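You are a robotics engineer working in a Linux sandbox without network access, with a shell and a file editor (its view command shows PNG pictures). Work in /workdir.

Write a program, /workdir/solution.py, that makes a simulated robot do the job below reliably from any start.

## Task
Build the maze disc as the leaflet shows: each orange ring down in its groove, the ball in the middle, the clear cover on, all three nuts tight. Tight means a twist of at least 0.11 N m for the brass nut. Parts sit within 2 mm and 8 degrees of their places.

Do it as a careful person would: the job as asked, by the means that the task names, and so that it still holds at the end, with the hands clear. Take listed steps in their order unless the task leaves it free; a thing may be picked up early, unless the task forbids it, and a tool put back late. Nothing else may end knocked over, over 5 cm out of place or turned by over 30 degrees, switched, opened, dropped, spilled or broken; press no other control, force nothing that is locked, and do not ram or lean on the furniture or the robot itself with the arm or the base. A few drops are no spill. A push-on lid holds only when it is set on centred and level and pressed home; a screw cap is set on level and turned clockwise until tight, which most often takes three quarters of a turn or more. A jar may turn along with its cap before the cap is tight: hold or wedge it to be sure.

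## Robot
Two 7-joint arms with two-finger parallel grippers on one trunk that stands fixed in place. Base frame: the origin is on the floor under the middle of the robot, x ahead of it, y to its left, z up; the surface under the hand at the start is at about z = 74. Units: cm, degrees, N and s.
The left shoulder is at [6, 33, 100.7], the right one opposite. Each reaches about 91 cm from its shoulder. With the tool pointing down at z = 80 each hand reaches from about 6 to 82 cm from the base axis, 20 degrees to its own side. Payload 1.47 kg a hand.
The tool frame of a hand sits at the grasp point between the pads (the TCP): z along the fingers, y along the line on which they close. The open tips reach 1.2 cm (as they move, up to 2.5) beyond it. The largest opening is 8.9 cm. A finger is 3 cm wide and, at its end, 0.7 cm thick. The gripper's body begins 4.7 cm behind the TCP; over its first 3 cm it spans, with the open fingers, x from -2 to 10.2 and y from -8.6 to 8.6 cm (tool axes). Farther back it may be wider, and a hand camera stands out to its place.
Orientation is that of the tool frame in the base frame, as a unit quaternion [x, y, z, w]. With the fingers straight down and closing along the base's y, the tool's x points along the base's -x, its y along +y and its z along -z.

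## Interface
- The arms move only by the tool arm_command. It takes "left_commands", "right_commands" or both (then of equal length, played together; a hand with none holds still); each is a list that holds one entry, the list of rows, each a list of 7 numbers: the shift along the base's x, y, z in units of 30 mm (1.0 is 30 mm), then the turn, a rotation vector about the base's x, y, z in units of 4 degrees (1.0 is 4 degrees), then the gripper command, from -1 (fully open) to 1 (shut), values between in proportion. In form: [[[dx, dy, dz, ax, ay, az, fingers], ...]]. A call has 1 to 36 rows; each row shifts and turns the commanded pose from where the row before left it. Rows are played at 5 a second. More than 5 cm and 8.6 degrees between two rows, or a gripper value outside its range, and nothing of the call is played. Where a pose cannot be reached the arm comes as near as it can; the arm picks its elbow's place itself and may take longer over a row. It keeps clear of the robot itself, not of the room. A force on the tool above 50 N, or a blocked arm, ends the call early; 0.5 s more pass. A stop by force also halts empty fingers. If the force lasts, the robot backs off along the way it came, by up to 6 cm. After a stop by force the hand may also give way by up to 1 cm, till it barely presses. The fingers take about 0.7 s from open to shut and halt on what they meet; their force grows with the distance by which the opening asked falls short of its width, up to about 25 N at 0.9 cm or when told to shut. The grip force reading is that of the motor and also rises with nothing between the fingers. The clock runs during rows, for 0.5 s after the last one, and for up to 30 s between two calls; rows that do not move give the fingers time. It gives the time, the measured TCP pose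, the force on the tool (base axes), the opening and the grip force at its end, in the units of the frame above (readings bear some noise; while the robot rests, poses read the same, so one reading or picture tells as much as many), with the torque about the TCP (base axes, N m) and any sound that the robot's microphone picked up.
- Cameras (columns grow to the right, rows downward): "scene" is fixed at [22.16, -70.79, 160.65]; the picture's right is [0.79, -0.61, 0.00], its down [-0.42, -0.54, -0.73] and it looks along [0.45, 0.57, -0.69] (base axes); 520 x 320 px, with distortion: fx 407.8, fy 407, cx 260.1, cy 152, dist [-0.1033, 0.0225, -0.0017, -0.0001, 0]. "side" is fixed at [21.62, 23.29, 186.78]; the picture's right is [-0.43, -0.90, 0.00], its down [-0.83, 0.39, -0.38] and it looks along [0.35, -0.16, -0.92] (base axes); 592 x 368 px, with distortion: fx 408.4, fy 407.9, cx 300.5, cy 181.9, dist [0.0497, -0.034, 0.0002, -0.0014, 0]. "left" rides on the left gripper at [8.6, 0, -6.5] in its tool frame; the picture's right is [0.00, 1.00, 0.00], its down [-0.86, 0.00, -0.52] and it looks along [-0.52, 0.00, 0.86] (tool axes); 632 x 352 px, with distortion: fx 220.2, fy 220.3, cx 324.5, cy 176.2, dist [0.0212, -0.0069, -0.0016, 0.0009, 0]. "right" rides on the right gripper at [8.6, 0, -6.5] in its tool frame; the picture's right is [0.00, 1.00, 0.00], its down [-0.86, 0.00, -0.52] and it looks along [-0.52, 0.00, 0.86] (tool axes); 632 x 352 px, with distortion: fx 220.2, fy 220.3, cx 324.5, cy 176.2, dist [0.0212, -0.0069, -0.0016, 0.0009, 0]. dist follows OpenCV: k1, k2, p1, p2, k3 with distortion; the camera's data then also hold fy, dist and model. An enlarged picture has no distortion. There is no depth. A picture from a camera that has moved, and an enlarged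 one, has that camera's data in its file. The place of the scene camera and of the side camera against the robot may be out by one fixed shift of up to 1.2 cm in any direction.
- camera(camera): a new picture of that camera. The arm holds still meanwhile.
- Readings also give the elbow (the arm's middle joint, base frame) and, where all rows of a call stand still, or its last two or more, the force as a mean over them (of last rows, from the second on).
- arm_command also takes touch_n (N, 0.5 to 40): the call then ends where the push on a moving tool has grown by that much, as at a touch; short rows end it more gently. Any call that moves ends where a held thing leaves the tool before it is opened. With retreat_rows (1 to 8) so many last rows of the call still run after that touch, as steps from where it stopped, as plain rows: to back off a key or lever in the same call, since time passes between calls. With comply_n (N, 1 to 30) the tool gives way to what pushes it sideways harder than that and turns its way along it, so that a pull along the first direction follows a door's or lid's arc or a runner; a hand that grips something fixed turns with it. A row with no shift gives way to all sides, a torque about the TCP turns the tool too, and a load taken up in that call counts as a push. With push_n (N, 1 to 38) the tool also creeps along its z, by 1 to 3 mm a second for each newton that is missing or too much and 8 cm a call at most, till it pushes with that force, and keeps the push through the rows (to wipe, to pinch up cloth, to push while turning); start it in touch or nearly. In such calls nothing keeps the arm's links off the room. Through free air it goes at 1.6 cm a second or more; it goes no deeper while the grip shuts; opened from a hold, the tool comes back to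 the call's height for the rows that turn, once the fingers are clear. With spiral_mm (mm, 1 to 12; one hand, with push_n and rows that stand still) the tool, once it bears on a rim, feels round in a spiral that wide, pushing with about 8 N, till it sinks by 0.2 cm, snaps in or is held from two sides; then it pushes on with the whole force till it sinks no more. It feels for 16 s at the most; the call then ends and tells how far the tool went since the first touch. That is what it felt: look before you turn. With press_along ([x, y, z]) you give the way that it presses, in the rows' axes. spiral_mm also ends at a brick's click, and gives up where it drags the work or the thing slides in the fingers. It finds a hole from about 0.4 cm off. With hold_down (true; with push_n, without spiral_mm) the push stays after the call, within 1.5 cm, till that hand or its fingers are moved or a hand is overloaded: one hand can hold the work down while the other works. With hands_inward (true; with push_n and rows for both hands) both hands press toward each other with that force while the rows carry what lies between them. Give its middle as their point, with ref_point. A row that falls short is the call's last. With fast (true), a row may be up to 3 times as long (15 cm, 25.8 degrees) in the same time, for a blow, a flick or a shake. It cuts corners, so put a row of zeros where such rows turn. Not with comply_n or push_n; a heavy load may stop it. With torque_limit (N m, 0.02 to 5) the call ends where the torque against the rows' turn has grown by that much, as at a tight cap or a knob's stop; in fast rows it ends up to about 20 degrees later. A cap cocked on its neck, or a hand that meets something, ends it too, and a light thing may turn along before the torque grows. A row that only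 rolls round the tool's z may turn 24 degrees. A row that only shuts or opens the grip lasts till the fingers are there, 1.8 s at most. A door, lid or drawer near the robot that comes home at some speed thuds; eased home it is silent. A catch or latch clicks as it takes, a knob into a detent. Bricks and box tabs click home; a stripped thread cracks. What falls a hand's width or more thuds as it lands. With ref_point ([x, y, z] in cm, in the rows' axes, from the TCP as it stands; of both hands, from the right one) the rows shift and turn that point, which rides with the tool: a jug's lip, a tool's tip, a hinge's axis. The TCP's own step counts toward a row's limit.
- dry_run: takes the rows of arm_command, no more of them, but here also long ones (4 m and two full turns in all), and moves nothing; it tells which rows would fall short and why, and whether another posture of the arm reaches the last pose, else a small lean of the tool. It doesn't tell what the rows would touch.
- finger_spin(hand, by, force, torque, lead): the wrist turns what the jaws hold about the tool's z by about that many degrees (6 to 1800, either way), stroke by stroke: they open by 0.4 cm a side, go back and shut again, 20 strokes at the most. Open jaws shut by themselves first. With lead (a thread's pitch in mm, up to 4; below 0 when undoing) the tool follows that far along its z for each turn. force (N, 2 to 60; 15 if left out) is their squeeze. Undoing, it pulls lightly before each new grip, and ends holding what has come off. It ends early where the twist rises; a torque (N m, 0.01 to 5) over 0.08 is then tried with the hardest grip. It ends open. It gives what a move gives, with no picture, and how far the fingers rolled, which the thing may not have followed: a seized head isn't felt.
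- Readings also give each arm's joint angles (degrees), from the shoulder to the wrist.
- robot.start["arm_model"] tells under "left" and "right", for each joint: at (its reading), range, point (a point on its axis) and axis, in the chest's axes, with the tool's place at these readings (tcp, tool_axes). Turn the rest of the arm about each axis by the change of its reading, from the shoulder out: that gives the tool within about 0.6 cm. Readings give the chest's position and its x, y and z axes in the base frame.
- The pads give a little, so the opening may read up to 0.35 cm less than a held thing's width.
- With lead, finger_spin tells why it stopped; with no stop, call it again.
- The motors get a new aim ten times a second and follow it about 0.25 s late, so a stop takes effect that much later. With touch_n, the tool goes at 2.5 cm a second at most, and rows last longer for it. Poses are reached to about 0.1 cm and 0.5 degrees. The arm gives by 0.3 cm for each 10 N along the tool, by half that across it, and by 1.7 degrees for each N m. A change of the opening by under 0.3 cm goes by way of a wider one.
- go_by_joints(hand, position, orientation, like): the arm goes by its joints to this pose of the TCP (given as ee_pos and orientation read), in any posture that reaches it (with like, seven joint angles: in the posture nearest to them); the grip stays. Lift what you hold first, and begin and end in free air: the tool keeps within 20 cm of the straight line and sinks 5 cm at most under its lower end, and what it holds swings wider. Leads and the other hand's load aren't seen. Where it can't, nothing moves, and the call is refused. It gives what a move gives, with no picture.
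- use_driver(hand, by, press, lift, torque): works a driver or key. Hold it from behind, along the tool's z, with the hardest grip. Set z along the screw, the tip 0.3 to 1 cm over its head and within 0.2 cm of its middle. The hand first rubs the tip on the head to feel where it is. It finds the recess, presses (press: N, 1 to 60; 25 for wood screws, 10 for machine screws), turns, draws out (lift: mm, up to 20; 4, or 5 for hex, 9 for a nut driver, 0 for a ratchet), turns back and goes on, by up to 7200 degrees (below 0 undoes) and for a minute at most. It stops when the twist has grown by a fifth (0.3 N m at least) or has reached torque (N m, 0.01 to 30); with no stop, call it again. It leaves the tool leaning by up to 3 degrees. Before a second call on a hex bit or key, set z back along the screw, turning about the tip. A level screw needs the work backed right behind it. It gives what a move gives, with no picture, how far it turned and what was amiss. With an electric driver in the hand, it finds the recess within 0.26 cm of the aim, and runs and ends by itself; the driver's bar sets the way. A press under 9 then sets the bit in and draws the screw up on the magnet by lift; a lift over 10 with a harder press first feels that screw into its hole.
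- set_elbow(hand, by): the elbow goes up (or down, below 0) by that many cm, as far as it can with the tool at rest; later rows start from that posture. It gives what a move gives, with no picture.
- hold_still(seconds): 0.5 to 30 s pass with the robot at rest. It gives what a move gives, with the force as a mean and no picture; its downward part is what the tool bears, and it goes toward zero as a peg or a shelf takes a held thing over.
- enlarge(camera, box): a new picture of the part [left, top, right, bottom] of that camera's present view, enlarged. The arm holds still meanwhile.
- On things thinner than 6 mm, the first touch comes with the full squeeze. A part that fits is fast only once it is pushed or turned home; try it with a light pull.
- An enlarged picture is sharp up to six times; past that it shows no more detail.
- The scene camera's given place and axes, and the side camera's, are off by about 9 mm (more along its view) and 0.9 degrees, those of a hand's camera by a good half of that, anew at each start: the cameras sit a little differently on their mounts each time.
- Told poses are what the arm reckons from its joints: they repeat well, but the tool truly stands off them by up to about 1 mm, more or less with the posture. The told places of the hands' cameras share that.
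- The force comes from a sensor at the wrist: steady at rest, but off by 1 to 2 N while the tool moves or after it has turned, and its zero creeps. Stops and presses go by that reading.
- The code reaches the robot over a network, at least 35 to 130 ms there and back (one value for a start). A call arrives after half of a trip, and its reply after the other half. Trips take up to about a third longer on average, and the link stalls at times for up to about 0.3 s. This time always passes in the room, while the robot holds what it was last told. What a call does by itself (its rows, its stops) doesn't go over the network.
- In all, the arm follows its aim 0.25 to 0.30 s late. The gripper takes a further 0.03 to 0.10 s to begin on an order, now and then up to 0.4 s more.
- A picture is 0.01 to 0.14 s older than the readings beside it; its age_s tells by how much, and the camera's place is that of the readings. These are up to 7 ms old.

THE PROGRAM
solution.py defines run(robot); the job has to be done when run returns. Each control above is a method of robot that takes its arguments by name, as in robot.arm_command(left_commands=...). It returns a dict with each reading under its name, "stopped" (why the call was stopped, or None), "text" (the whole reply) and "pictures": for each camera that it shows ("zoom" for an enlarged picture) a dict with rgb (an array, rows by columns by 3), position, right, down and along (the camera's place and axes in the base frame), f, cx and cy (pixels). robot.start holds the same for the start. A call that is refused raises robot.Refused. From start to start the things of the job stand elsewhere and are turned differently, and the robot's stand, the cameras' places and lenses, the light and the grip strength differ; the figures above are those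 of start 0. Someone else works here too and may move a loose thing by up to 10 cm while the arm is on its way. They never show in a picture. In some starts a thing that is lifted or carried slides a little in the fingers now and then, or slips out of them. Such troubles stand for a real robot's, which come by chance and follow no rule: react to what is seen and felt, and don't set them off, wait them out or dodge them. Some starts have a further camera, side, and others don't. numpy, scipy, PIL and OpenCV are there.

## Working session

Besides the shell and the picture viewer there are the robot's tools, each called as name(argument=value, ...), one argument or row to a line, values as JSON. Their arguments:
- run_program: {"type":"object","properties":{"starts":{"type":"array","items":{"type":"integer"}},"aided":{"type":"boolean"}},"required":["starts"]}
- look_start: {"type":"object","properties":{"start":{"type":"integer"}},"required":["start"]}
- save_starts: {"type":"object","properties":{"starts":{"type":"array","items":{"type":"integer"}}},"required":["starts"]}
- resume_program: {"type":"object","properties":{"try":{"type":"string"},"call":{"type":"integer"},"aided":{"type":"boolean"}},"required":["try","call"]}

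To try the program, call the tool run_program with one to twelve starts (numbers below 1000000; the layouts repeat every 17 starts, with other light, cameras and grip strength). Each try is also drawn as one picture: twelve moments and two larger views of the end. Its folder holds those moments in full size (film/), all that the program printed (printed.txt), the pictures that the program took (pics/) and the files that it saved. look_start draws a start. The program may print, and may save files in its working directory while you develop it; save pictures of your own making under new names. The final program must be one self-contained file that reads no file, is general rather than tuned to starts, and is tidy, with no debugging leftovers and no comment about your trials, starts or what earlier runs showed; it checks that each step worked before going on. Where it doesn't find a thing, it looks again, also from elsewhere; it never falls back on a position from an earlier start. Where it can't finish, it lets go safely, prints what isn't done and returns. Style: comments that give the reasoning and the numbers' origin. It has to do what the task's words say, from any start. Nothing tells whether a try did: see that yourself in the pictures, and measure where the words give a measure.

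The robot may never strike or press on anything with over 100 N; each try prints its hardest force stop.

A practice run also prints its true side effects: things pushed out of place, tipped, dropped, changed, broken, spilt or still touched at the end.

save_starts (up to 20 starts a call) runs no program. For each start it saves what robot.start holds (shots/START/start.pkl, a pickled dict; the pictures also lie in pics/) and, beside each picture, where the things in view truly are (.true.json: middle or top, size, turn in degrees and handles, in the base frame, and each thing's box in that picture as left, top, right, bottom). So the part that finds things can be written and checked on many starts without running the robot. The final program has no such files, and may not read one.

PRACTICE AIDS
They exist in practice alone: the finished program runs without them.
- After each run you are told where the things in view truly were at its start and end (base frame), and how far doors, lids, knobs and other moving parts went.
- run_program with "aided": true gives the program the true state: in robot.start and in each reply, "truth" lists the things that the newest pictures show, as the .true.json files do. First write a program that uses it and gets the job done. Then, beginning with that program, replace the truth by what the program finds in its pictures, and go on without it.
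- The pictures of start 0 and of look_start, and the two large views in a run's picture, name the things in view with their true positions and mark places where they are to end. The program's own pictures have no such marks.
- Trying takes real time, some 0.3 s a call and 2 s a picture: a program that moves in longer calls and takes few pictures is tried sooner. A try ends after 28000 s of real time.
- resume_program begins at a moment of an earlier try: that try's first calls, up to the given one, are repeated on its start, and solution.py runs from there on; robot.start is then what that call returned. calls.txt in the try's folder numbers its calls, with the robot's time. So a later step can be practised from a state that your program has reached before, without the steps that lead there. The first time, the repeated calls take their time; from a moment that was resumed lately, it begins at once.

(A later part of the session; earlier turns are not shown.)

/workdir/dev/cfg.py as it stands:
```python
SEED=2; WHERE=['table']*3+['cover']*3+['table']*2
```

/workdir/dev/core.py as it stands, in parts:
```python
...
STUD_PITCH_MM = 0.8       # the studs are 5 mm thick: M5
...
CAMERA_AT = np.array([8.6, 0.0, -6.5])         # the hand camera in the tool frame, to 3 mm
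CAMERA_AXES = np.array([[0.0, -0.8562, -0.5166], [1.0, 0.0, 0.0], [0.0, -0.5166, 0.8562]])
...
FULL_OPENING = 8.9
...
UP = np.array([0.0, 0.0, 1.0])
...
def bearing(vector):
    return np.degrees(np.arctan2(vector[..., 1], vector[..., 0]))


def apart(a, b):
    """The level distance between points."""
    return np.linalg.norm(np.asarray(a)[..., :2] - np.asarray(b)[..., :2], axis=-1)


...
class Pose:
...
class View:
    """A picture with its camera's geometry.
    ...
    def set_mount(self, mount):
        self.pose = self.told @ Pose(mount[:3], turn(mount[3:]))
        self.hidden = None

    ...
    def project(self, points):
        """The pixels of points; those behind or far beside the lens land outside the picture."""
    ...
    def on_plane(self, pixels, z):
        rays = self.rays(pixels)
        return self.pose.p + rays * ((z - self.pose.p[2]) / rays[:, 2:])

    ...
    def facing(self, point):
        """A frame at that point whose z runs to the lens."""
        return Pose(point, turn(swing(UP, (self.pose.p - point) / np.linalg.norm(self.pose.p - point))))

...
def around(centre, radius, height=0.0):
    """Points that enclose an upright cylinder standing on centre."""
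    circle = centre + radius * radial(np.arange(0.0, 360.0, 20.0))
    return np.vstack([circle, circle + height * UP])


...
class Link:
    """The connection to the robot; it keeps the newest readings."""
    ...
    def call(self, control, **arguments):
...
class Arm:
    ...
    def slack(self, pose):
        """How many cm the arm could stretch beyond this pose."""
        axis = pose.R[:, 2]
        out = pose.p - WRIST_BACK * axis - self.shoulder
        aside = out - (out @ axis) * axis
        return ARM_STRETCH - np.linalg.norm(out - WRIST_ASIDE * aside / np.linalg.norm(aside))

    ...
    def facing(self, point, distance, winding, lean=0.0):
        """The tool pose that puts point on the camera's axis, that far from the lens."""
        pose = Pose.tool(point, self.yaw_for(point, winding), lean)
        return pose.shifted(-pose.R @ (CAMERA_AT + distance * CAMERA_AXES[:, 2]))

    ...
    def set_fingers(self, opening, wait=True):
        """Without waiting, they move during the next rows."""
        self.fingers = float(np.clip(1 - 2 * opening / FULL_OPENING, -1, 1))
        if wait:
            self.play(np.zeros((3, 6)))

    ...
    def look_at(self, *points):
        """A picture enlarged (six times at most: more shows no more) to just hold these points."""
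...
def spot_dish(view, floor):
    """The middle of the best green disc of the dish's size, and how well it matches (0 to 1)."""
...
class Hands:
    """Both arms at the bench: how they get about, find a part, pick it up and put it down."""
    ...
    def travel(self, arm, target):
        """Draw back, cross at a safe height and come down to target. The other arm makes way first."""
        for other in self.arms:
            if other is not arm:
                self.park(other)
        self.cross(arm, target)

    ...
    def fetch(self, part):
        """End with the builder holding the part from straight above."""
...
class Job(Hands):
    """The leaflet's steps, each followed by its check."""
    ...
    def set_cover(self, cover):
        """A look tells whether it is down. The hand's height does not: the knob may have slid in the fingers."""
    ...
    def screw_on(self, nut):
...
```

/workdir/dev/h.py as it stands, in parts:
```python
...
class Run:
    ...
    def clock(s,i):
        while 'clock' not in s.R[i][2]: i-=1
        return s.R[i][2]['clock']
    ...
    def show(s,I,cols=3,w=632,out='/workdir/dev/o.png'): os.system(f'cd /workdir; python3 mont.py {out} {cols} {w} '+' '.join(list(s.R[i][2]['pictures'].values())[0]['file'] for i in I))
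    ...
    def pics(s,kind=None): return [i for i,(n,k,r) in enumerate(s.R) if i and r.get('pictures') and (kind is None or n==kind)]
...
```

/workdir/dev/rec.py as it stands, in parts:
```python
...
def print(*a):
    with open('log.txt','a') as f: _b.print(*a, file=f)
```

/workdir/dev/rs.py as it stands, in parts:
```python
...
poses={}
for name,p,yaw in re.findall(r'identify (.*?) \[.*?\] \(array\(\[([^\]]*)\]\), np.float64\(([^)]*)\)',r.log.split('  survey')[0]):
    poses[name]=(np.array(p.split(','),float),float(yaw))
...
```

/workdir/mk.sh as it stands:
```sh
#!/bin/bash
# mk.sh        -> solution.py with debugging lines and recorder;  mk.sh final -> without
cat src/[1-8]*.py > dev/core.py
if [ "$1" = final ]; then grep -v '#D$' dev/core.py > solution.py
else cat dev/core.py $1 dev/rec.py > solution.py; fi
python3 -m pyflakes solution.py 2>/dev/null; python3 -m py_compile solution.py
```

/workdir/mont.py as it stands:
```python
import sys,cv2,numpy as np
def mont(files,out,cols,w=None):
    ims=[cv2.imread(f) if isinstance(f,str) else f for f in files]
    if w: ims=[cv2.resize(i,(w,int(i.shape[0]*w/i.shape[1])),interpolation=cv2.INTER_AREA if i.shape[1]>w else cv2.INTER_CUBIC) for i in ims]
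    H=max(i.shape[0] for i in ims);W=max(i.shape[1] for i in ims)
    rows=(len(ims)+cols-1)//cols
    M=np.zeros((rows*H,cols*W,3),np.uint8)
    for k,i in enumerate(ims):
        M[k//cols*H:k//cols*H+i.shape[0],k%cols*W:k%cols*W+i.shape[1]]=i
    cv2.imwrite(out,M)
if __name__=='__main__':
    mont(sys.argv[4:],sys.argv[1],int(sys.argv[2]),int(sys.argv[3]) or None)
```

```bash
cd /workdir && sed -n '/FITTED smallest/,$p' runs/034_start103/log.txt | grep -v "settle\|share" | sed 's/np.float64//g' | cut -c1-230; echo; sed -n '/FITTED nut 1/,/FITTED nut 2/p' runs/034_start102/log.txt | grep -v "settle\|share" | sed 's/np.float64//g' | cut -c1-200
```

```text
FITTED smallest ring t=471.6
  take ball right at [ 69.21 -18.09  76.84] lean 0 winding 223 slack 7.6 t=492.8
    look (array([ 69.21, -18.18,  74.05]), (0.0), (0.0), array([ 0.05, -0.93,  0.  ])) [ -3.9  45.4  25.1  77.1 -20.3  61.8  53.9]
    grip False 1.2 1.2 20.3 [ 0.83 -0.22 -0.05]
  put down ball [48.49 -9.99 74.05] 15
  take ball left at [48.49 -9.99 76.84] lean 0 winding 226 slack 12.0 t=518.5
    look (array([ 48.49, -10.05,  74.05]), (15.3), (0.0), array([-0. , -0.6,  0. ])) [ 27.9  35.9  21.7  91.7 -15.1  55.6  54.9]
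    grip False 1.2 1.2 20.3 [-0.33 -0.5  -0.45]
    gauge [-0.17 -0.69  0.38] [-0.3   0.2  -0.03]
    confirm [-0.2  -0.04  0.12]
    middle [0.22 0.25 0.  ] 0.9444444444444444
    middle [-0.16 -0.54 -0.  ] 0.9574468085106383
    ball [-0.9  0.3  0. ]
FITTED ball t=569.2
  take cover left at [52.33 27.99 78.55] lean 0 winding 171 slack 25.8 t=571.6
      cover 0.57567453 0.9780701754385965 [52.13 28.02 75.34] 0.3076825037352363
    look (array([52.13, 28.02, 75.34]), (-0.0), (0.3), array([-2.05,  0.41, -0.21])) [-18.1  11.3  24.4 127.9  -6.2  41.8  -4.4]
    grip False 2.21 2.2 19.4 [ 0.24 -0.25  0.07]
      holes 69.2 0.9988867277490452 0.11925323628305005
    gauge [-0.15 -0.59 -0.2 ] [-0.51  0.5  69.15]
    confirm 0.9636363636363636 0.2867953669742235
    touch [-0.05  0.46  1.    0.16  0.21  0.  ] [-0.2, 0.0, 0.8]
    cover check [ 0.56  0.33  1.26 -0.15 -0.19  0.  ] 0.8841463414634146
    cover check [ 0.26  0.17  1.31  0.41 -0.17  0.  ] 0.7109004739336493
FITTED cover t=599.8
  take nut 1 left at [47.37 -2.06 77.09] lean 0 winding 235 slack 18.3 t=602.3
    look (array([47.2 , -2.16, 74.06]), (-0.0), (0.0), array([-1.69, -0.97,  0.05])) [ 21.9  24.2  20.1 109.4 -10.9  48.3  62.4]
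    grip False 1.96 2.0 19.7 [ 0.41 -0.01 -0.27]
    gauge [ 0.24 -0.41  0.2 ] [ 0.35  0.13 -0.18]
    confirm 0.9661016949152542 0.1075291769702707
      stud [0.   2.25 0.  ] 0.99000645
    touch [ 0.04  0.54  0.52 -0.13  0.14 -0.38] [0.8, -0.5, 0.6]
    spin None 1140.0 [69.96  2.09 80.72] 3.08 None
    spin None 1085.0 [69.94  2.1  80.56] 2.95 None
    spin the twist at the wrist rose to the torque asked for 29.0 [69.97  2.11 80.56] 3.0 None
    nut check -0.2952437848884415
FITTED nut 1 t=800.9
  take nut 2 left at [85.38 31.68 77.22] lean -30 winding 151 slack 2.7 t=808.0
    look (array([85.71, 31.6 , 74.06]), (0.0), (0.0), array([0.52, 0.9 , 0.06])) [ -0.8  51.6  -3.7  71.3  33.3  35.6 -56.3]
    grip False 1.96 2.0 20.2 [-0.19 -0.42 -0.2 ]
  put down nut 2 [60.49 44.01 74.05] 11
  take nut 2 left at [60.49 44.01 77.09] lean 0 winding 210 slack 16.9 t=834.5
    look (array([60.79, 44.01, 74.05]), (11.0), (0.0), array([ 3.02, -0.04,  0.01])) [ 13.9  28.2 -28.7 105.4  17.   51.   18.3]
    grip False 1.96 2.0 20.0 [-0.01  0.16 -0.37]
    gauge [ 0.1  -0.54 -0.11] [0.01 0.02 0.04]
    confirm 1.0 0.0997009842589855
      stud [-1.05 -0.6   0.  ] 0.98399675
    touch [-0.07 -0.41  0.04 -0.02 -0.28  0.22] [0.1, 0.0, 0.0]
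    spin None 1090.0 [55.7  10.12 80.71] 2.95 None
    spin None 1080.0 [55.58 10.08 80.65] 2.95 None
    spin the twist at the wrist rose to the torque asked for 17.0 [55.56 10.09 80.63] 3.0 None
    nut check -0.39524378488849266
FITTED nut 2 t=1014.6
  take nut 3 left at [73.28 45.67 77.1 ] lean 0 winding 184 slack 4.0 t=1017.2
    look (array([73.15, 45.63, 74.06]), (-0.0), (0.0), array([-1.31, -0.47,  0.05])) [-8.6 52.4 -4.  60.6  3.7 67.4  2.7]
    grip False 1.92 2.0 19.8 [0.63 0.16 0.43]
    gauge [ 0.63 -0.41  0.84] [-0.14  0.05 -0.17]
    confirm 0.9482758620689655 0.1348301794807291
      stud [-1.2  0.9  0. ] 0.9899496
    touch [-0.05 -0.39  0.17  0.14  0.2  -0.19] [0.0, -0.3, 0.6]
    spin None 1100.0 [55.82 -6.21 80.73] 2.95 None
    spin it turns too hard, or the strokes slip, at about 0.15 N m 1040.0 [55.86 -6.17 80.68] 2.95 None
    nut check -0.2952437848884415
    spin None -880.0 [55.73 -6.18 80.48] 3.08 None
    spin None -890.0 [55.65 -6.16 80.63] 2.95 None
    spin it has come off its thread and is still held -540.0 [55.79 -6.18 81.4 ] 1.92 None
Trying again: nut 3 did not come tight on the cover.
  put down nut 3 [73.15 45.63 74.05] 0
  take nut 3 left at [73.15 45.63 77.09] lean 0 winding 154 slack 4.1 t=1413.6
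    look (array([73.48, 45.06, 74.06]), (-0.0), (0.0), array([ 3.3 , -5.65,  0.07])) [ -8.8  51.9  -3.2  61.4   2.6  66.8 -26.9]
    grip False 1.96 2.0 19.9 [-0.57 -0.09 -0.17]
    gauge [-0.28 -0.37  0.38] [ 0.5  -0.    0.17]
    confirm 0.9661016949152542 0.30255393597567376
      stud [-0.6  0.9  0. ] 0.9904537
    touch [ 0.29 -0.63  0.36 -0.03  0.27 -0.18] [-0.4, -0.3, 0.3]
    spin None 1100.0 [55.73 -6.13 80.88] 2.95 None
    spin None 1080.0 [55.62 -6.13 80.92] 3.08 None
    spin the twist at the wrist rose to the torque asked for 86.0 [55.54 -6.16 80.91] 3.0 None
    nut check 0.004756215111427764
FITTED nut 3 t=1607.3
The maze disc is built and its nuts are tight.

FITTED nut 1 t=731.5
  take nut 2 left at [76.62 27.59 77.02] lean 0 winding 184 slack 1.6 t=733.9
    look (array([76.59, 27.64, 73.99]), (-0.0), (0.0), array([-0.29,  0.51,  0.05])) [ 6.7 60.9 -5.3 45.6  4.9 73.5  2.8]
    grip False 2.0 2.0 27.6 [0.13 0.19 0.61]
    gauge [0.82 0.23 1.2 ] [-0.25 -0.12 -0.12]
Trying again: the left hand did not get to its aim (stopped in row 11 (left hand): the held thing left the tool; the commanded pose is now the measured one).
    identify nut 2 [79.16 22.91 73.98] None
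    identify nut 2 [60.86 21.41 73.98] None
    identify nut 2 [60.86 31.76 73.98] None
    identify nut 2 [49.61 32.06 73.98] None
    identify nut 2 [52.46 27.41 73.98] (array([52.92, 27.25, 73.98]), (-0.0), (0.0))
  take nut 2 left at [52.92 27.25 77.02] lean 0 winding 172 slack 25.2 t=757.7
      nut fallen {0: 0.59, 50: 0.62, 90: 0.52, 180: 0.86}
    look (array([52.85, 27.35, 75.48]), (180.0), (180.0), array([-0.68,  0.99, 15.  ])) [ 12.2  11.5  -5.3 126.3   1.5  42.3  -9.2]
  stand up 180 ((108.00000000000001), -62) [48.82 14.83 75.45] 87.42266184926775
  take nut 2 left at [53.49 27.72 76.89] lean 10 winding 216 slack 21.1 t=762.3
      nut fallen {0: 0.61, 50: 0.67, 90: 0.53, 180: 0.84}
    look (array([52.8 , 27.36, 75.48]), (180.0), (180.0), array([-0.51,  0.11,  0.  ])) [ 12.3  19.   -9.7 114.2  10.2  55.8  26.5]
    grip True 3.16 2.0 0.0 [-0.16 -0.18 -3.08]
Trying again: the fingers met something on their way to the nut 2.
  stand up 180 ((108.0), -62) [48.82 14.83 75.45] 87.42266184926774
  take nut 2 left at [53.53 27.36 76.89] lean 10 winding 187 slack 20.2 t=775.6
      nut fallen {0: 0.59, 50: 0.67, 90: 0.56, 180: 0.87}
    look (array([52.83, 27.39, 75.48]), (180.0), (180.0), array([0.28, 0.23, 0.  ])) [ 11.2  20.6  -5.5 111.4   3.6  58.1   3.9]
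    grip True 3.16 2.0 0.0 [-1.1   0.07 -2.98]
Trying again: the fingers met something on their way to the nut 2.
  stand up 180 ((108.0), -62) [48.82 14.83 75.45] 87.42266184926774
  take nut 2 left at [53.46 27.02 76.89] lean 10 winding 157 slack 20.5 t=787.2
      nut fallen {0: 0.59, 50: 0.67, 90: 0.54, 180: 0.85}
    look (array([52.85, 27.38, 75.48]), (180.0), (180.0), array([ 0.24, -0.06,  0.  ])) [ 10.7  19.7  -1.6 112.9  -3.8  56.6 -18.2]
    grip True 3.16 2.0 0.2 [-0.84  0.84 -2.98]
Trying again: the fingers met something on their way to the nut 2.
  stand up 180 ((108.00000000000001), -62) [48.82 14.83 75.45] 87.42266184926774
  take nut 2 left at [53.22 28.02 76.89] lean 10 winding 246 slack 23.1 t=798.8
      nut fallen {0: 0.54, 50: 0.68, 90: 0.53, 180: 0.84}
    look (array([52.81, 27.35, 75.48]), (180.0), (180.0), array([-0.43, -0.32,  0.  ])) [ 12.1  15.8 -11.1 119.8  15.2  50.6  50.8]
    grip True 3.2 2.0 0.1 [-0.16  0.16 -2.88]
Trying again: the fingers met something on their way to the nut 2.
  stand up 180 ((108.00000000000001), -62) [48.82 14.83 75.45] 87.42266184926774
  take nut 2 left at [53.17 26.71 76.89] lean 10 winding 128 slack 22.1 t=812.2
      nut fallen {0: 0.6, 50: 0.64, 90: 0.52, 180: 0.84}
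    look (array([52.82, 27.36, 75.48]), (180.0), (180.0), array([0.15, 0.07, 0.  ])) [  8.6  17.4   3.2 116.9 -10.2  53.1 -41.2]
    grip True 3.16 2.0 0.5 [-0.4   0.2  -2.98]
Trying again: the fingers met something on their way to the nut 2.
  stand up 180 ((108.00000000000001), -62) [48.82 14.83 75.45] 87.42266184926774
  take nut 2 left at [52.82 26.62 76.89] lean 10 winding 98 slack 24.4 t=826.3
      nut fallen {0: 0.49, 50: 0.55, 90: 0.55, 180: 0.71}
    look (array([52.85, 27.27, 75.48]), (180.0), (180.0), array([ 0.23, -0.82,  0.  ])) [  6.3  13.2   6.6 123.7 -15.5  46.4 -66.2]
    grip True 3.16 2.0 0.0 [-0.44  0.5  -2.98]
Trying again: the fingers met something on their way to the nut 2.
  stand up 180 ((108.00000000000001), -62) [48.82 14.83 75.45] 87.42266184926774
  take nut 2 left at [52.85 28.01 76.89] lean 10 winding 276 slack 25.6 t=838.1
      nut fallen {0: 0.49, 50: 0.63, 90: 0.55, 180: 0.8}
    look (array([52.78, 27.35, 75.48]), (180.0), (180.0), array([-0.66,  0.78,  0.  ])) [ 12.   11.3 -11.1 127.2  18.1  42.9  77.5]
    grip True 3.2 2.0 0.5 [-0.31 -1.52 -3.08]
Trying again: the fingers met something on their way to the nut 2.
  stand up 180 ((108.00000000000003), -62) [48.82 14.83 75.45] 87.42266184926775
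  take nut 2 left at [52.41 26.72 76.89] lean 10 winding 68 slack 27.1 t=854.4
      nut fallen {0: 0.49, 50: 0.62, 90: 0.65, 180: 0.73}
    look (array([52.85, 27.29, 75.48]), (180.0), (180.0), array([ 0.73, -0.65,  0.  ])) [  2.    8.8  10.  131.2 -18.   38.2 -94.1]
    grip False 1.96 2.0 27.4 [0.35 0.11 1.02]
  put down nut 2 [48.82 14.83 75.45] 126
    joints [-27.4, 44.4, 16.8, 90.8, 34.7, 89.3, -139.5] [28.09, 42.7, 118.1]
      nut fallen {0: 0.49, 50: 0.61, 90: 0.76, 180: 0.42}
    identify nut 2 [48.67 14.83 73.98] (array([49.07, 15.37, 74.98]), (-115.0), (90.0))
  stand up 90 ((18.0), -62) [42.6   8.2  74.15] 87.85118417186511
  take nut 2 left at [48.36 13.84 76.94] lean 10 winding 89 slack 25.8 t=888.5
      nut fallen {0: 0.65, 50: 0.59, 90: 0.79, 180: 0.49}
    look (array([49.11, 15.42, 74.98]), (-115.0), (90.0), array([0.46, 0.56, 0.  ])) [  9.6  11.8  20.1 126.9 -20.1  44.9 -71. ]
    grip False 1.92 2.0 27.8 [ 0.64 -0.3   0.08]
  put down nut 2 [42.6   8.2  74.15] -125
    joints [-25.2, 42.5, 24.2, 97.0, 30.9, 86.2, -139.6] [28.0, 41.0, 119.1]
    identify nut 2 [49.35 21.1  73.98] None
    identify nut 2 [42.6   8.2  73.98] (array([42.6 ,  8.26, 73.98]), (0.0), (0.0))
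  take nut 2 left at [42.6   8.26 77.02] lean 0 winding 184 slack 28.3 t=920.6
    look (array([42.66,  8.27, 73.99]), (-0.0), (0.0), array([0.52, 0.07, 0.06])) [ 16.9   6.4  17.1 133.6  -2.9  40.2   6.2]
    grip False 1.96 2.0 27.9 [ 0.16 -0.25 -0.19]
    gauge [ 0.55 -0.01  0.06] [ 0.23  0.01 -0.09]
    confirm 0.9166666666666666 0.05669551613618734
      stud [-0.75  0.3   0.  ] 0.976888
    touch [ 0.36 -0.11  0.36 -0.26 -0.    0.03] [0.4, 0.2, 0.0]
    spin None 1120.0 [55.59 10.18 80.57] 2.96 None
    spin the twist at the wrist rose to the torque asked for 1031.0 [55.67 10.17 80.34] 2.96 None
    nut check -0.18239847039851043
FITTED nut 2 t=1092.8
```

```bash
cd /workdir && ls runs/034_start103 runs/034_start103/film; tail -3 runs/034_start103/calls.txt | cut -c1-200; for s in 96 97 98 99 100 101 102 103 104 105; do echo $s $(grep -E "^    ball " runs/034_start$s/log.txt | tr '\n' ' '); done; grep -h "spin" runs/0{21,25,34}_*/log.txt | sed 's/ [-0-9.]* \[.*//' | sort | uniq -c; cd dev; python3 - <<'E'
from h import *
r=Run('034_start102')
I=[i for i in r.pics('enlarge') if 760<r.clock(i)<800][:2]; r.show(I,2,632)
r=Run('033_start87')
for n,k,x in r.R[::-1]:
    if 'truth' in x:
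        T=x['truth']; T=T['things'] if isinstance(T,dict) else T
        b=[t for t in T if 'ball' in t['name'] and 'holder' not in t['name']]
        if b: print(n,k,b); break
E
```

```text
runs/034_start103:
calls.txt
film
film.png
log.txt
pics
printed.txt
rec.pkl
solution.py

runs/034_start103/film:
00_0s.png
01_38s.png
02_84s.png
03_144s.png
04_216s.png
05_304s.png
06_439s.png
07_607s.png
08_919s.png
09_1185s.png
10_1422s.png
11_1616s.png
434 1608.8 s arm_command
435 1609.9 s arm_command
436 1616.4 s arm_command
96 ball [-0. -0. 0.]
97 ball [-0.6 -0.3 0. ]
98 ball [-0.3 0.3 0. ]
99 ball [-0.3 -0.3 0. ]
100 ball [ 0. -0. 0.]
101 ball [-0.6 0.6 0. ]
102 ball [-0.6 0.3 0. ]
103 ball [-0.9 0.3 0. ]
104 ball [-0.9 -0.9 0. ] ball [-0.9 -0.3 0. ]
105 ball [-0.3 -0.3 0. ]
    134     spin None
      1     spin it has come off its thread and is still held
      1     spin it turns too hard, or the strokes slip, at about 0.15 N m
     71     spin the twist at the wrist rose to the torque asked for
arm_command {'left_commands': [[[0.0, 0.0, 0.5683333333333375, -9.621127507397655e-17, -1.5847058669367979e-16, -3.306840228291579e-17, 0.101123595505618], [0.0, 0.0, 0.5683333333333328, 0.0, 0.0, 0.0, 0.101123595505618], [0.0, 0.0, 0.0, 9.621127507397655e-17, 1.5847058669367979e-16, 3.306840228291579e-17, 0.101123595505618]]]} [{'name': 'steel ball', 'centre': [60.6, 17.0, 75.9], 'size': [1.2, 1.2, 1.2], 'yaw': 5.0, 'tilt': 0, 'foot_top_z': [75.3, 76.5]}]
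```

View /workdir/dev/o.png

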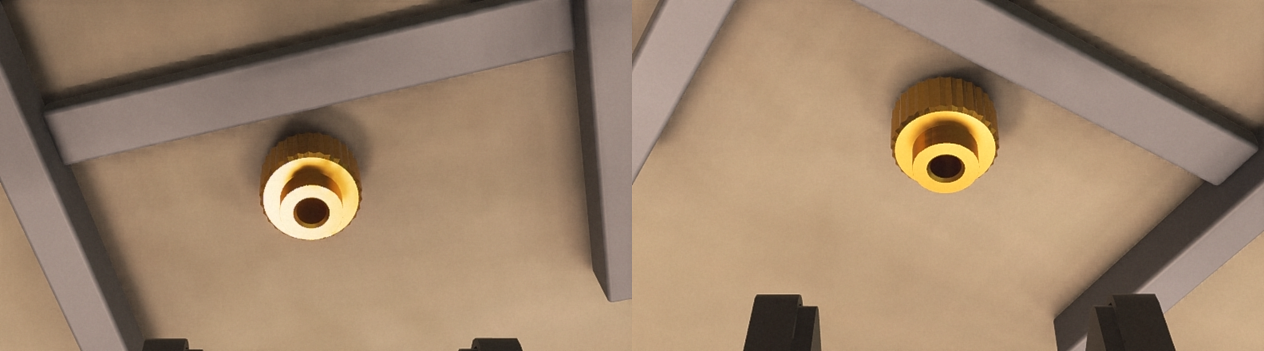

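```bash
cd /workdir/dev && cat > x_ball.py <<'E'
_call=Link.call
_W={'job':None,'box':None,'ref':None}
def _watch(link,label):
    job=_W['job']; 
    if _W['box'] is None:
        v=View(link.robot.camera(camera='scene')['pictures']['scene']); c=spot_dish(v,job.bench.dish.p[2])[0]
        T=link.robot.camera(camera='scene')['truth']; T=T['things'] if isinstance(T,dict) else T
        t=[t for t in T if 'smallest' in t['name']]; print('T',t)
        uv=v.project(c+0.4*UP)
        if t: b=t[0][[k for k in t[0] if 'box' in k][0]]; uv=np.array([(b[0]+b[2])/2,(b[1]+b[3])/2])
        _W['box']=[int(uv[0])-13,int(uv[1])-8,int(uv[0])+13,int(uv[1])+8]
    r=link.robot.enlarge(camera='scene',box=_W['box']); v=View(r['pictures']['zoom'])
    T=r['truth']; T=T['things'] if isinstance(T,dict) else T; out=[]
    for name,z in (('steel ball',75.9),('smallest',76.0)):
        t=[t for t in T if name in t['name']]
        if not t: out.append(None); continue
        b=t[0][[k for k in t[0] if 'box' in k][0]]; p=v.on_plane([[(b[0]+b[2])/2,(b[1]+b[3])/2]],z)[0][:2]*10
        _W.setdefault(name,p); out.append((p-_W[name],b,t[0]['centre'][:2],t[0]['yaw']))
    print('W',label,link.readings['clock'],out[0],out[1] and out[1][::3])
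def _watched(self,control,**a):
    r=_call(self,control,**a)
    if control in('arm_command','finger_spin') and _W['job']:
        p=np.array(r['left_ee_pos'])
        if apart(p,_W['job'].bench.dish.p)<12: _watch(self,f"{control[:6]} {p} {r['left_finger_gap']} {r['left_ft_force']}")
    return r
Link.call=_watched
def _prep(self): _W['job']=self; _watch(self.link,'start')
Job.prepare=_prep
E
echo "" > cfg.py; grep -n "FITTED ball\|FITTED cover" ../runs/034_start{99,105,96}/log.txt
```

```text
../runs/034_start99/log.txt:192:FITTED ball t=533.7
../runs/034_start99/log.txt:216:FITTED cover t=588.0
../runs/034_start105/log.txt:163:FITTED ball t=573.5
../runs/034_start105/log.txt:178:FITTED cover t=602.5
../runs/034_start96/log.txt:195:FITTED ball t=600.5
../runs/034_start96/log.txt:212:FITTED cover t=639.0
```

```bash
cd /workdir/dev && python3 rs.py 034_start99 533.7 dev/x_ball.py
```

```text
resume 034_start99 call 271 fitted ['largest ring', 'large ring', 'small ring', 'smallest ring', 'ball']
```

resume_program(
  try="034_start99",
  call=271,
  aided=true,
)

```text
start 99: the program crashed; ended at 535 s after 3 calls; force stops 0; side effects: none; picture: runs/035_start99/film.png
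truly, at the start (base frame, cm): smallest maze ring middle [46.4, -18.0, 74.9], turned -30.0 degrees; small maze ring middle [78.1, 60.8, 74.9], turned 103.0 degrees; large maze ring middle [81.3, -21.1, 74.9], turned 73.0 degrees; largest maze ring middle [59.0, -0.9, 74.9], turned 89.0 degrees; steel ball middle [68.4, -23.6, 74.6], turned 9.0 degrees; clear cover middle [55.4, 54.8, 75.6], turned -110.0 degrees; brass nut middle [75.2, 35.0, 74.7], turned 32.0 degrees; brass nut middle [66.5, 38.0, 74.7], turned 137.0 degrees; brass nut middle [72.3, 40.5, 74.7], turned 146.0 degrees; lamp module middle [56.0, 80.0, 76.1], turned -90.0 degrees
truly, at the end (base frame, cm): smallest maze ring middle [60.1, 21.8, 76.0], turned -89.0 degrees; small maze ring middle [60.5, 21.8, 76.0], turned -90.0 degrees; large maze ring middle [60.6, 22.4, 76.0], turned -90.0 degrees; largest maze ring middle [60.7, 22.0, 76.0], turned -90.0 degrees; clear cover middle [55.4, 54.8, 75.6], turned -110.0 degrees; brass nut middle [75.2, 35.0, 74.7], turned 32.0 degrees; brass nut middle [66.5, 38.0, 74.7], turned 137.0 degrees; brass nut middle [72.3, 40.5, 74.7], turned 146.0 degrees; maze dish middle [60.5, 22.0, 76.4], turned -90.0 degrees; cover rest middle [55.4, 40.7, 74.6], turned -77.0 degrees; ball holder middle [73.5, 6.0, 74.6], turned -90.0 degrees; leaflet middle [89.6, 19.4, 87.3], turned -91.0 degrees; peg carrier middle [40.5, -95.0, 78.5], turned -90.0 degrees; carrier rest middle [40.5, -95.0, 74.6], turned -90.0 degrees; pallet plate middle [55.5, -95.0, 76.7], turned -90.0 degrees
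Traceback (most recent call last):
  File "solution.py", line 2133, in run
    _run(_Rec(robot))
    ~~~~^^^^^^^^^^^^^
  File "solution.py", line 2061, in run
    job.build()
    ~~~~~~~~~^^
  File "solution.py", line 2031, in build
    self.prepare()
    ~~~~~~~~~~~~^^
  File "solution.py", line 2110, in _prep
    def _prep(self): _W['job']=self; _watch(self.link,'start')
                                     ~~~~~~^^^^^^^^^^^^^^^^^^^
  File "solution.py", line 2093, in _watch
    if t: b=t[0][[k for k in t[0] if 'box' in k][0]]; uv=np.array([(b[0]+b[2])/2,(b[1]+b[3])/2])
                 ~~~~~~~~~~~~~~~~~~~~~~~~~~~~~~~^^^
IndexError: list index out of range
```

```bash
cd /workdir && grep -E "^W|^T|FITTED|Trying|Stopped" runs/035_start99/log.txt | sed 's/array//g' | cut -c1-210
```

```text
T [{'name': 'smallest maze ring', 'centre': [60.1, 21.8, 76.0], 'size': [3.9, 4.0, 1.8], 'yaw': -89.0, 'tilt': 0, 'foot_top_z': [75.1, 76.9]}]
```

```bash
cd /workdir/dev && ls ../runs/035_start99/pics; cat > x_ball.py <<'E'
def _truth(r):
    T=r['truth']; T=T['things'] if isinstance(T,dict) else T
    return [(t['name'][:8],t['centre'],t['yaw']) for t in T if t['name'] in('steel ball','maze dish')]
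def _build(self):
    b,arm=self.bench,self.builder
    self.fetch(b.cover); self.set_cover(b.cover); arm.set_fingers(FULL_OPENING)
    c=b.dish.p+0.4*UP
    for w,lean in ((25,7),(25,14),(25,21),(115,14),(205,14),(295,14)):
        pose=arm.facing(c,20,w,lean)
        try: self.travel(arm,pose)
        except Trouble as t: print(t); continue
        v=arm.look_at(around(c,2.0,1.0))
        print('V',w,lean,v.facing(c).tilt,bearing(v.pose.p-c),arm.slack(pose),_truth(self.link.readings))
Job.build=_build
E
python3 rs.py 034_start99 533.7 dev/x_ball.py
```

```text
314_scene.json
314_scene.png
315_scene.json
315_scene.png
resume 034_start99 call 271 fitted ['largest ring', 'large ring', 'small ring', 'smallest ring', 'ball']
```

resume_program(
  try="034_start99",
  call=271,
  aided=true,
)

```text
start 99: the program ran to its end; ended at 602 s after 44 calls; force stops 0; side effects: none; picture: runs/036_start99/film.png
truly, at the start (base frame, cm): smallest maze ring middle [46.4, -18.0, 74.9], turned -30.0 degrees; small maze ring middle [78.1, 60.8, 74.9], turned 103.0 degrees; large maze ring middle [81.3, -21.1, 74.9], turned 73.0 degrees; largest maze ring middle [59.0, -0.9, 74.9], turned 89.0 degrees; steel ball middle [68.4, -23.6, 74.6], turned 9.0 degrees; clear cover middle [55.4, 54.8, 75.6], turned -110.0 degrees; brass nut middle [75.2, 35.0, 74.7], turned 32.0 degrees; brass nut middle [66.5, 38.0, 74.7], turned 137.0 degrees; brass nut middle [72.3, 40.5, 74.7], turned 146.0 degrees; lamp module middle [56.0, 80.0, 76.1], turned -90.0 degrees
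truly, at the end (base frame, cm): smallest maze ring middle [60.1, 21.8, 76.0], turned -89.0 degrees; small maze ring middle [60.5, 21.8, 76.0], turned -90.0 degrees; large maze ring middle [60.6, 22.4, 76.0], turned -90.0 degrees; largest maze ring middle [60.7, 22.0, 76.0], turned -90.0 degrees; steel ball middle [60.6, 21.9, 75.9], turned 120.0 degrees; clear cover middle [60.5, 22.0, 77.9], turned -90.0 degrees; brass nut middle [75.2, 35.0, 74.7], turned 32.0 degrees; brass nut middle [66.5, 38.0, 74.7], turned 137.0 degrees; brass nut middle [72.3, 40.5, 74.7], turned 146.0 degrees; lamp module middle [56.0, 80.0, 76.1], turned -90.0 degrees; tower pole middle [55.0, 90.0, 76.9], turned -90.0 degrees; cover rest middle [55.4, 40.7, 74.6], turned -77.0 degrees; peg carrier middle [40.5, -95.0, 78.5], turned -90.0 degrees; lamp module middle [67.0, 79.0, 76.1], turned -90.0 degrees; carrier rest middle [40.5, -95.0, 74.6], turned -90.0 degrees; pallet plate middle [55.5, -95.0, 76.7], turned -90.0 degrees
```

```bash
cd /workdir && grep -E "^V|hand|Trying|Stopped" runs/036_start99/log.txt | cut -c1-210; cd dev; python3 - <<'E'
from h import *
r=Run('036_start99'); r.show(r.pics('enlarge')[-6:],3,500)
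E
```

```text
V 25 7 37.61523862038718 -167.9594604406577 21.34878149733722 [('steel ba', [60.6, 21.9, 75.9], 120.0), ('maze dis', [60.5, 22.0, 76.4], -90.0)]
V 25 14 44.62941907799242 -168.10610447995424 25.17499874628401 [('steel ba', [60.6, 21.9, 75.9], 120.0), ('maze dis', [60.5, 22.0, 76.4], -90.0)]
V 25 21 51.660259416741205 -167.52746737660905 28.75085878260905 [('steel ba', [60.6, 21.9, 75.9], 120.0), ('maze dis', [60.5, 22.0, 76.4], -90.0)]
V 115 14 44.56330962958102 -78.26678466660945 10.938308259470091 [('steel ba', [60.6, 21.9, 75.9], 120.0), ('maze dis', [60.5, 22.0, 76.4], -90.0)]
V 205 14 44.436236578701646 11.770832408147163 6.378418327444251 [('steel ba', [60.6, 21.9, 75.9], 120.0), ('maze dis', [60.5, 22.0, 76.4], -90.0)]
V 295 14 44.689768171296045 102.16445452168068 19.642558881145717 [('steel ba', [60.6, 21.9, 75.9], 120.0), ('maze dis', [60.5, 22.0, 76.4], -90.0)]
```

View /workdir/dev/o.png

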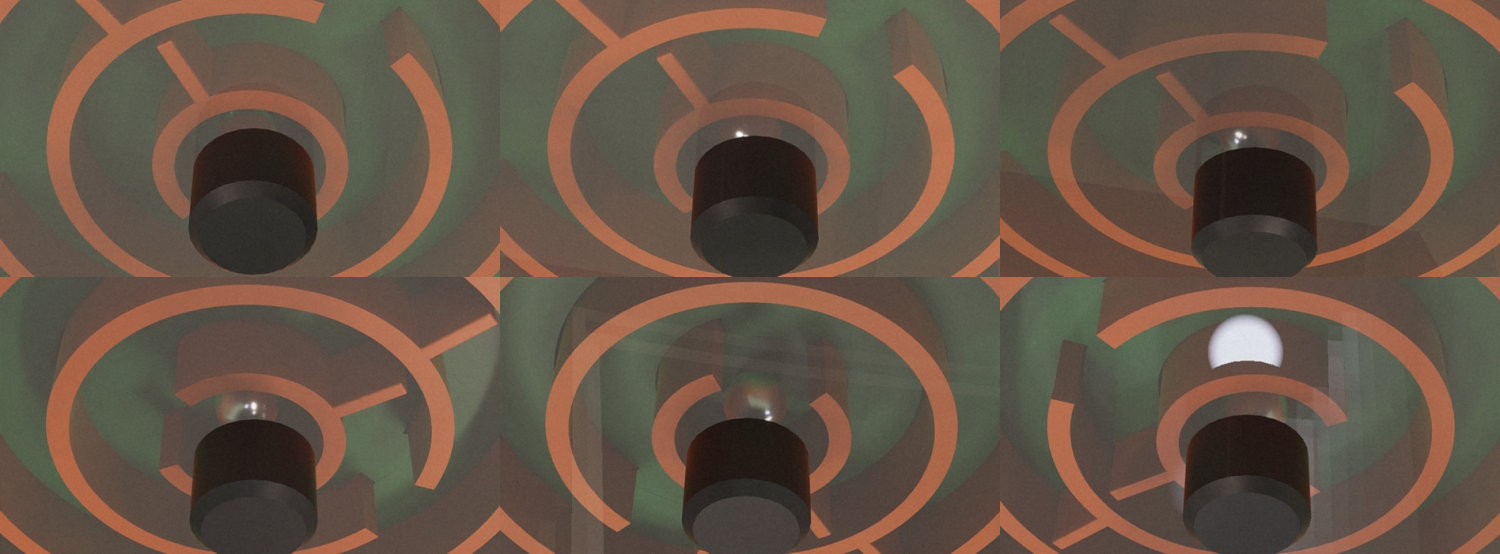

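```bash
cd /workdir/dev && cat > x_ball.py <<'E'
_W={'on':False,'job':None}
def _truth(r):
    T=r['truth']; T=T['things'] if isinstance(T,dict) else T
    return [(t['centre'][:2],t['yaw']) for t in T if t['name'] in('steel ball','maze dish')]
def _watch(label):
    job=_W['job']; o=job.arms[1]; c=job.bench.dish.p+0.4*UP; n=job.link.robot._n+1
    o.lens.told=o.pose@Pose(CAMERA_AT,CAMERA_AXES); o.lens.set_mount(o.mount); u,v=o.lens.project(c).round().astype(int).tolist()
    r=job.link.robot.enlarge(camera='right',box=[u-52,v-29,u+52,v+29]); L=job.link.readings
    print('W',n,label,L['clock'],L['left_ee_pos'],L['left_ft_force'],_truth(r))
_call=Link.call
def _watched(self,control,**a):
    if control=='finger_spin': a={**a,**SPIN}
    r=_call(self,control,**a)
    if _W['on'] and control in('arm_command','finger_spin') and apart(np.array(r['left_ee_pos']),_W['job'].bench.dish.p)<12: _watch(control[:6])
    return r
Link.call=_watched
def _spin(self,sense):
    for _ in range(30):
        reply=self.link.call("finger_spin",hand='left',by=1800*sense,lead=STUD_PITCH_MM*sense,torque=0.17)
        if reply['stopped']: break
    print('spin',reply['stopped']); return reply['stopped'] or ''
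Job.spin=_spin
_park=Hands.park
Hands.park=lambda self,arm: None if _W['on'] else _park(self,arm)
def _observe(self):
    o=self.arms[1]; _W['on']=False; o.set_fingers(FULL_OPENING,wait=False)
    self.travel(o,o.facing(self.bench.dish.p+0.4*UP,30,25,14)); _W['on']=True; _watch('post')
def _build(self):
    b=self.bench; _W['job']=self
    if not b.cover.fitted: self.fetch(b.cover); self.set_cover(b.cover)
    _observe(self)
    for k in ORDER:
        if k==2: _W['on']=False
        self.fetch(b.nuts[k]); self.screw_on(b.nuts[k]); print('FITTED',k)
        if k==2: _observe(self)
    _W['on']=False
Job.build=_build
E
echo "SPIN={'by':400}; ORDER=[0,1,2]" > cfg.py; python3 rs.py 034_start99 533.7 dev/cfg.py dev/x_ball.py
```

```text
resume 034_start99 call 271 fitted ['largest ring', 'large ring', 'small ring', 'smallest ring', 'ball']
```

resume_program(
  try="034_start99",
  call=271,
  aided=true,
)

```text
start 99: the program ran to its end; ended at 1277 s after 173 calls; force stops 0; side effects: none; picture: runs/037_start99/film.png
truly, at the start (base frame, cm): smallest maze ring middle [46.4, -18.0, 74.9], turned -30.0 degrees; small maze ring middle [78.1, 60.8, 74.9], turned 103.0 degrees; large maze ring middle [81.3, -21.1, 74.9], turned 73.0 degrees; largest maze ring middle [59.0, -0.9, 74.9], turned 89.0 degrees; steel ball middle [68.4, -23.6, 74.6], turned 9.0 degrees; clear cover middle [55.4, 54.8, 75.6], turned -110.0 degrees; brass nut middle [75.2, 35.0, 74.7], turned 32.0 degrees; brass nut middle [66.5, 38.0, 74.7], turned 137.0 degrees; brass nut middle [72.3, 40.5, 74.7], turned 146.0 degrees; lamp module middle [56.0, 80.0, 76.1], turned -90.0 degrees
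truly, at the end (base frame, cm): smallest maze ring middle [59.9, 21.9, 76.0], turned -89.0 degrees; small maze ring middle [60.4, 21.9, 76.0], turned -90.0 degrees; large maze ring middle [60.4, 22.4, 76.0], turned -90.0 degrees; largest maze ring middle [60.5, 22.0, 76.0], turned -90.0 degrees; steel ball middle [60.3, 22.1, 75.9], turned 122.0 degrees; clear cover middle [60.4, 22.0, 77.9], turned -90.0 degrees; brass nut middle [55.7, 30.2, 78.0], turned -97.0 degrees; brass nut middle [69.9, 22.0, 78.0], turned 5.0 degrees; brass nut middle [55.7, 13.8, 78.0], turned 78.0 degrees; lamp module middle [56.0, 80.0, 76.1], turned -90.0 degrees; tower pole middle [55.0, 90.0, 76.9], turned -90.0 degrees; cover rest middle [55.4, 40.7, 74.6], turned -77.0 degrees; peg carrier middle [40.5, -95.0, 78.5], turned -90.0 degrees; lamp module middle [67.0, 79.0, 76.1], turned -90.0 degrees; carrier rest middle [40.5, -95.0, 74.6], turned -90.0 degrees; pallet plate middle [55.5, -95.0, 76.7], turned -90.0 degrees
```

```bash
cd /workdir && grep -E "^W|^spin|FITTED|hand|Trying|Stopped" runs/037_start99/log.txt | cut -c1-170
```

```text
W 33 post 582.5 [39.95, 64.91, 100.7] [0.0, 0.1, -0.3] [([60.6, 21.9], 120.0), ([60.5, 22.0], -90.0)]
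W 44 arm_co 605.2 [69.88, 21.94, 83.11] [-0.3, 0.0, -0.5] [([60.6, 21.9], 120.0), ([60.5, 22.0], -90.0)]
W 47 arm_co 606.6 [69.89, 21.93, 81.46] [-0.2, 0.2, -0.2] [([60.6, 21.9], 120.0), ([60.5, 22.0], -90.0)]
W 49 arm_co 607.7 [69.95, 22.01, 81.59] [0.0, 0.0, -0.3] [([60.6, 21.9], 120.0), ([60.5, 22.0], -90.0)]
W 51 arm_co 608.8 [69.93, 21.91, 81.45] [-0.3, 0.0, -0.3] [([60.6, 21.9], 120.0), ([60.5, 22.0], -90.0)]
W 53 arm_co 609.9 [69.95, 22.02, 81.47] [0.0, 0.1, -0.4] [([60.6, 21.9], 120.0), ([60.5, 22.0], -90.0)]
W 55 arm_co 611.0 [69.99, 21.91, 81.45] [-0.2, 0.1, -0.2] [([60.6, 21.9], 120.0), ([60.5, 22.0], -90.0)]
W 57 arm_co 612.0 [69.93, 21.92, 81.59] [-0.1, 0.0, -0.4] [([60.6, 21.9], 120.0), ([60.5, 22.0], -90.0)]
W 59 arm_co 613.1 [69.92, 21.98, 81.4] [-0.1, 0.0, -0.1] [([60.6, 21.9], 120.0), ([60.5, 22.0], -90.0)]
W 61 arm_co 614.2 [69.9, 21.97, 81.53] [-0.3, -0.1, -0.3] [([60.6, 21.9], 120.0), ([60.5, 22.0], -90.0)]
W 63 arm_co 617.3 [69.93, 21.96, 80.71] [0.5, 0.2, 0.3] [([60.6, 21.9], 120.0), ([60.5, 22.0], -90.0)]
W 65 finger 645.0 [69.87, 21.95, 80.81] [0.4, 0.2, -0.5] [([60.5, 22.0], 120.0), ([60.5, 22.0], -90.0)]
W 67 finger 680.5 [69.78, 21.97, 80.86] [0.4, 0.0, -0.5] [([60.5, 22.0], 120.0), ([60.4, 22.0], -90.0)]
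W 69 finger 708.9 [69.78, 22.01, 80.91] [0.4, -0.3, -0.9] [([60.5, 22.1], 119.0), ([60.4, 22.0], -90.0)]
W 71 finger 736.1 [69.82, 22.03, 80.96] [0.6, 0.1, -1.3] [([60.5, 22.0], 120.0), ([60.4, 22.0], -90.0)]
W 73 finger 776.7 [69.82, 22.07, 80.89] [0.0, 0.0, -0.1] [([60.5, 22.0], 121.0), ([60.5, 22.1], -90.0)]
W 75 finger 801.3 [69.83, 22.06, 80.91] [-0.1, 0.0, -0.1] [([60.5, 22.1], 121.0), ([60.5, 22.1], -90.0)]
spin the twist at the wrist rose to the torque asked for
W 77 arm_co 802.6 [69.83, 22.06, 80.91] [0.1, -0.1, -0.1] [([60.5, 22.1], 121.0), ([60.5, 22.1], -90.0)]
W 79 arm_co 804.0 [69.72, 22.06, 83.41] [-0.1, 0.2, -0.2] [([60.5, 22.1], 121.0), ([60.5, 22.1], -90.0)]
W 81 arm_co 805.8 [69.94, 21.99, 82.15] [0.1, 0.0, 0.1] [([60.5, 22.1], 121.0), ([60.5, 22.1], -90.0)]
W 83 arm_co 807.9 [70.02, 21.96, 81.09] [-0.4, 0.1, 1.0] [([60.5, 22.1], 121.0), ([60.5, 22.1], -90.0)]
FITTED 0
W 93 arm_co 827.4 [55.7, 30.17, 83.25] [0.0, -0.2, 0.3] [([60.5, 22.1], 121.0), ([60.5, 22.1], -90.0)]
W 96 arm_co 828.8 [55.67, 30.18, 81.46] [-0.5, -0.2, -0.1] [([60.5, 22.1], 121.0), ([60.5, 22.1], -90.0)]
W 98 arm_co 829.9 [55.68, 30.18, 81.46] [0.2, -0.3, 0.2] [([60.5, 22.1], 121.0), ([60.5, 22.1], -90.0)]
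W 100 arm_co 831.0 [55.68, 30.23, 81.56] [0.1, -0.4, 0.1] [([60.5, 22.1], 121.0), ([60.5, 22.1], -90.0)]
W 102 arm_co 832.1 [55.67, 30.21, 81.48] [0.1, -0.3, -0.1] [([60.5, 22.1], 121.0), ([60.5, 22.1], -90.0)]
W 104 arm_co 833.2 [55.68, 30.2, 81.61] [0.2, -0.3, 0.3] [([60.5, 22.1], 121.0), ([60.5, 22.1], -90.0)]
W 106 arm_co 834.2 [55.7, 30.19, 81.48] [0.4, -0.4, 0.1] [([60.5, 22.1], 121.0), ([60.5, 22.1], -90.0)]
W 108 arm_co 835.3 [55.59, 30.18, 81.45] [-0.3, -0.2, -0.1] [([60.5, 22.1], 121.0), ([60.5, 22.1], -90.0)]
W 110 arm_co 836.4 [55.75, 30.15, 81.56] [0.0, -0.5, 0.1] [([60.5, 22.1], 121.0), ([60.5, 22.1], -90.0)]
W 112 arm_co 839.5 [55.67, 30.18, 80.75] [0.1, 0.4, 0.4] [([60.5, 22.1], 121.0), ([60.5, 22.1], -90.0)]
W 114 finger 866.8 [55.65, 30.1, 80.75] [0.3, 0.1, -0.1] [([60.5, 22.1], 121.0), ([60.5, 22.1], -90.0)]
W 116 finger 894.5 [55.57, 30.04, 80.89] [0.4, -0.1, -0.8] [([60.5, 22.1], 121.0), ([60.5, 22.0], -89.0)]
W 118 finger 922.0 [55.56, 30.06, 80.96] [0.7, 0.0, -0.9] [([60.5, 22.1], 122.0), ([60.5, 22.0], -89.0)]
W 120 finger 949.0 [55.52, 30.06, 81.04] [0.8, -0.1, -1.5] [([60.4, 22.1], 122.0), ([60.4, 22.0], -89.0)]
W 122 finger 991.6 [55.43, 30.06, 81.01] [0.7, -0.1, -1.3] [([60.4, 22.1], 122.0), ([60.4, 22.0], -89.0)]
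W 124 finger 1029.4 [55.47, 30.07, 80.83] [0.2, 0.3, 0.0] [([60.4, 22.1], 123.0), ([60.5, 22.0], -89.0)]
spin the twist at the wrist rose to the torque asked for
W 126 arm_co 1030.7 [55.47, 30.07, 80.83] [0.2, 0.6, -0.2] [([60.4, 22.1], 123.0), ([60.5, 22.0], -89.0)]
W 128 arm_co 1032.1 [55.44, 30.04, 83.35] [-0.1, 0.2, 0.1] [([60.4, 22.1], 123.0), ([60.5, 22.0], -89.0)]
W 130 arm_co 1033.8 [55.6, 30.23, 82.19] [0.4, 0.2, 0.4] [([60.4, 22.1], 123.0), ([60.5, 22.0], -89.0)]
W 132 arm_co 1035.9 [55.65, 30.23, 81.15] [0.1, -0.3, 0.1] [([60.4, 22.1], 123.0), ([60.5, 22.0], -89.0)]
FITTED 1
spin the twist at the wrist rose to the torque asked for
FITTED 2
W 170 post 1267.7 [39.98, 64.98, 100.64] [-0.4, 0.0, 0.6] [([60.3, 22.1], 122.0), ([60.4, 22.0], -90.0)]
```

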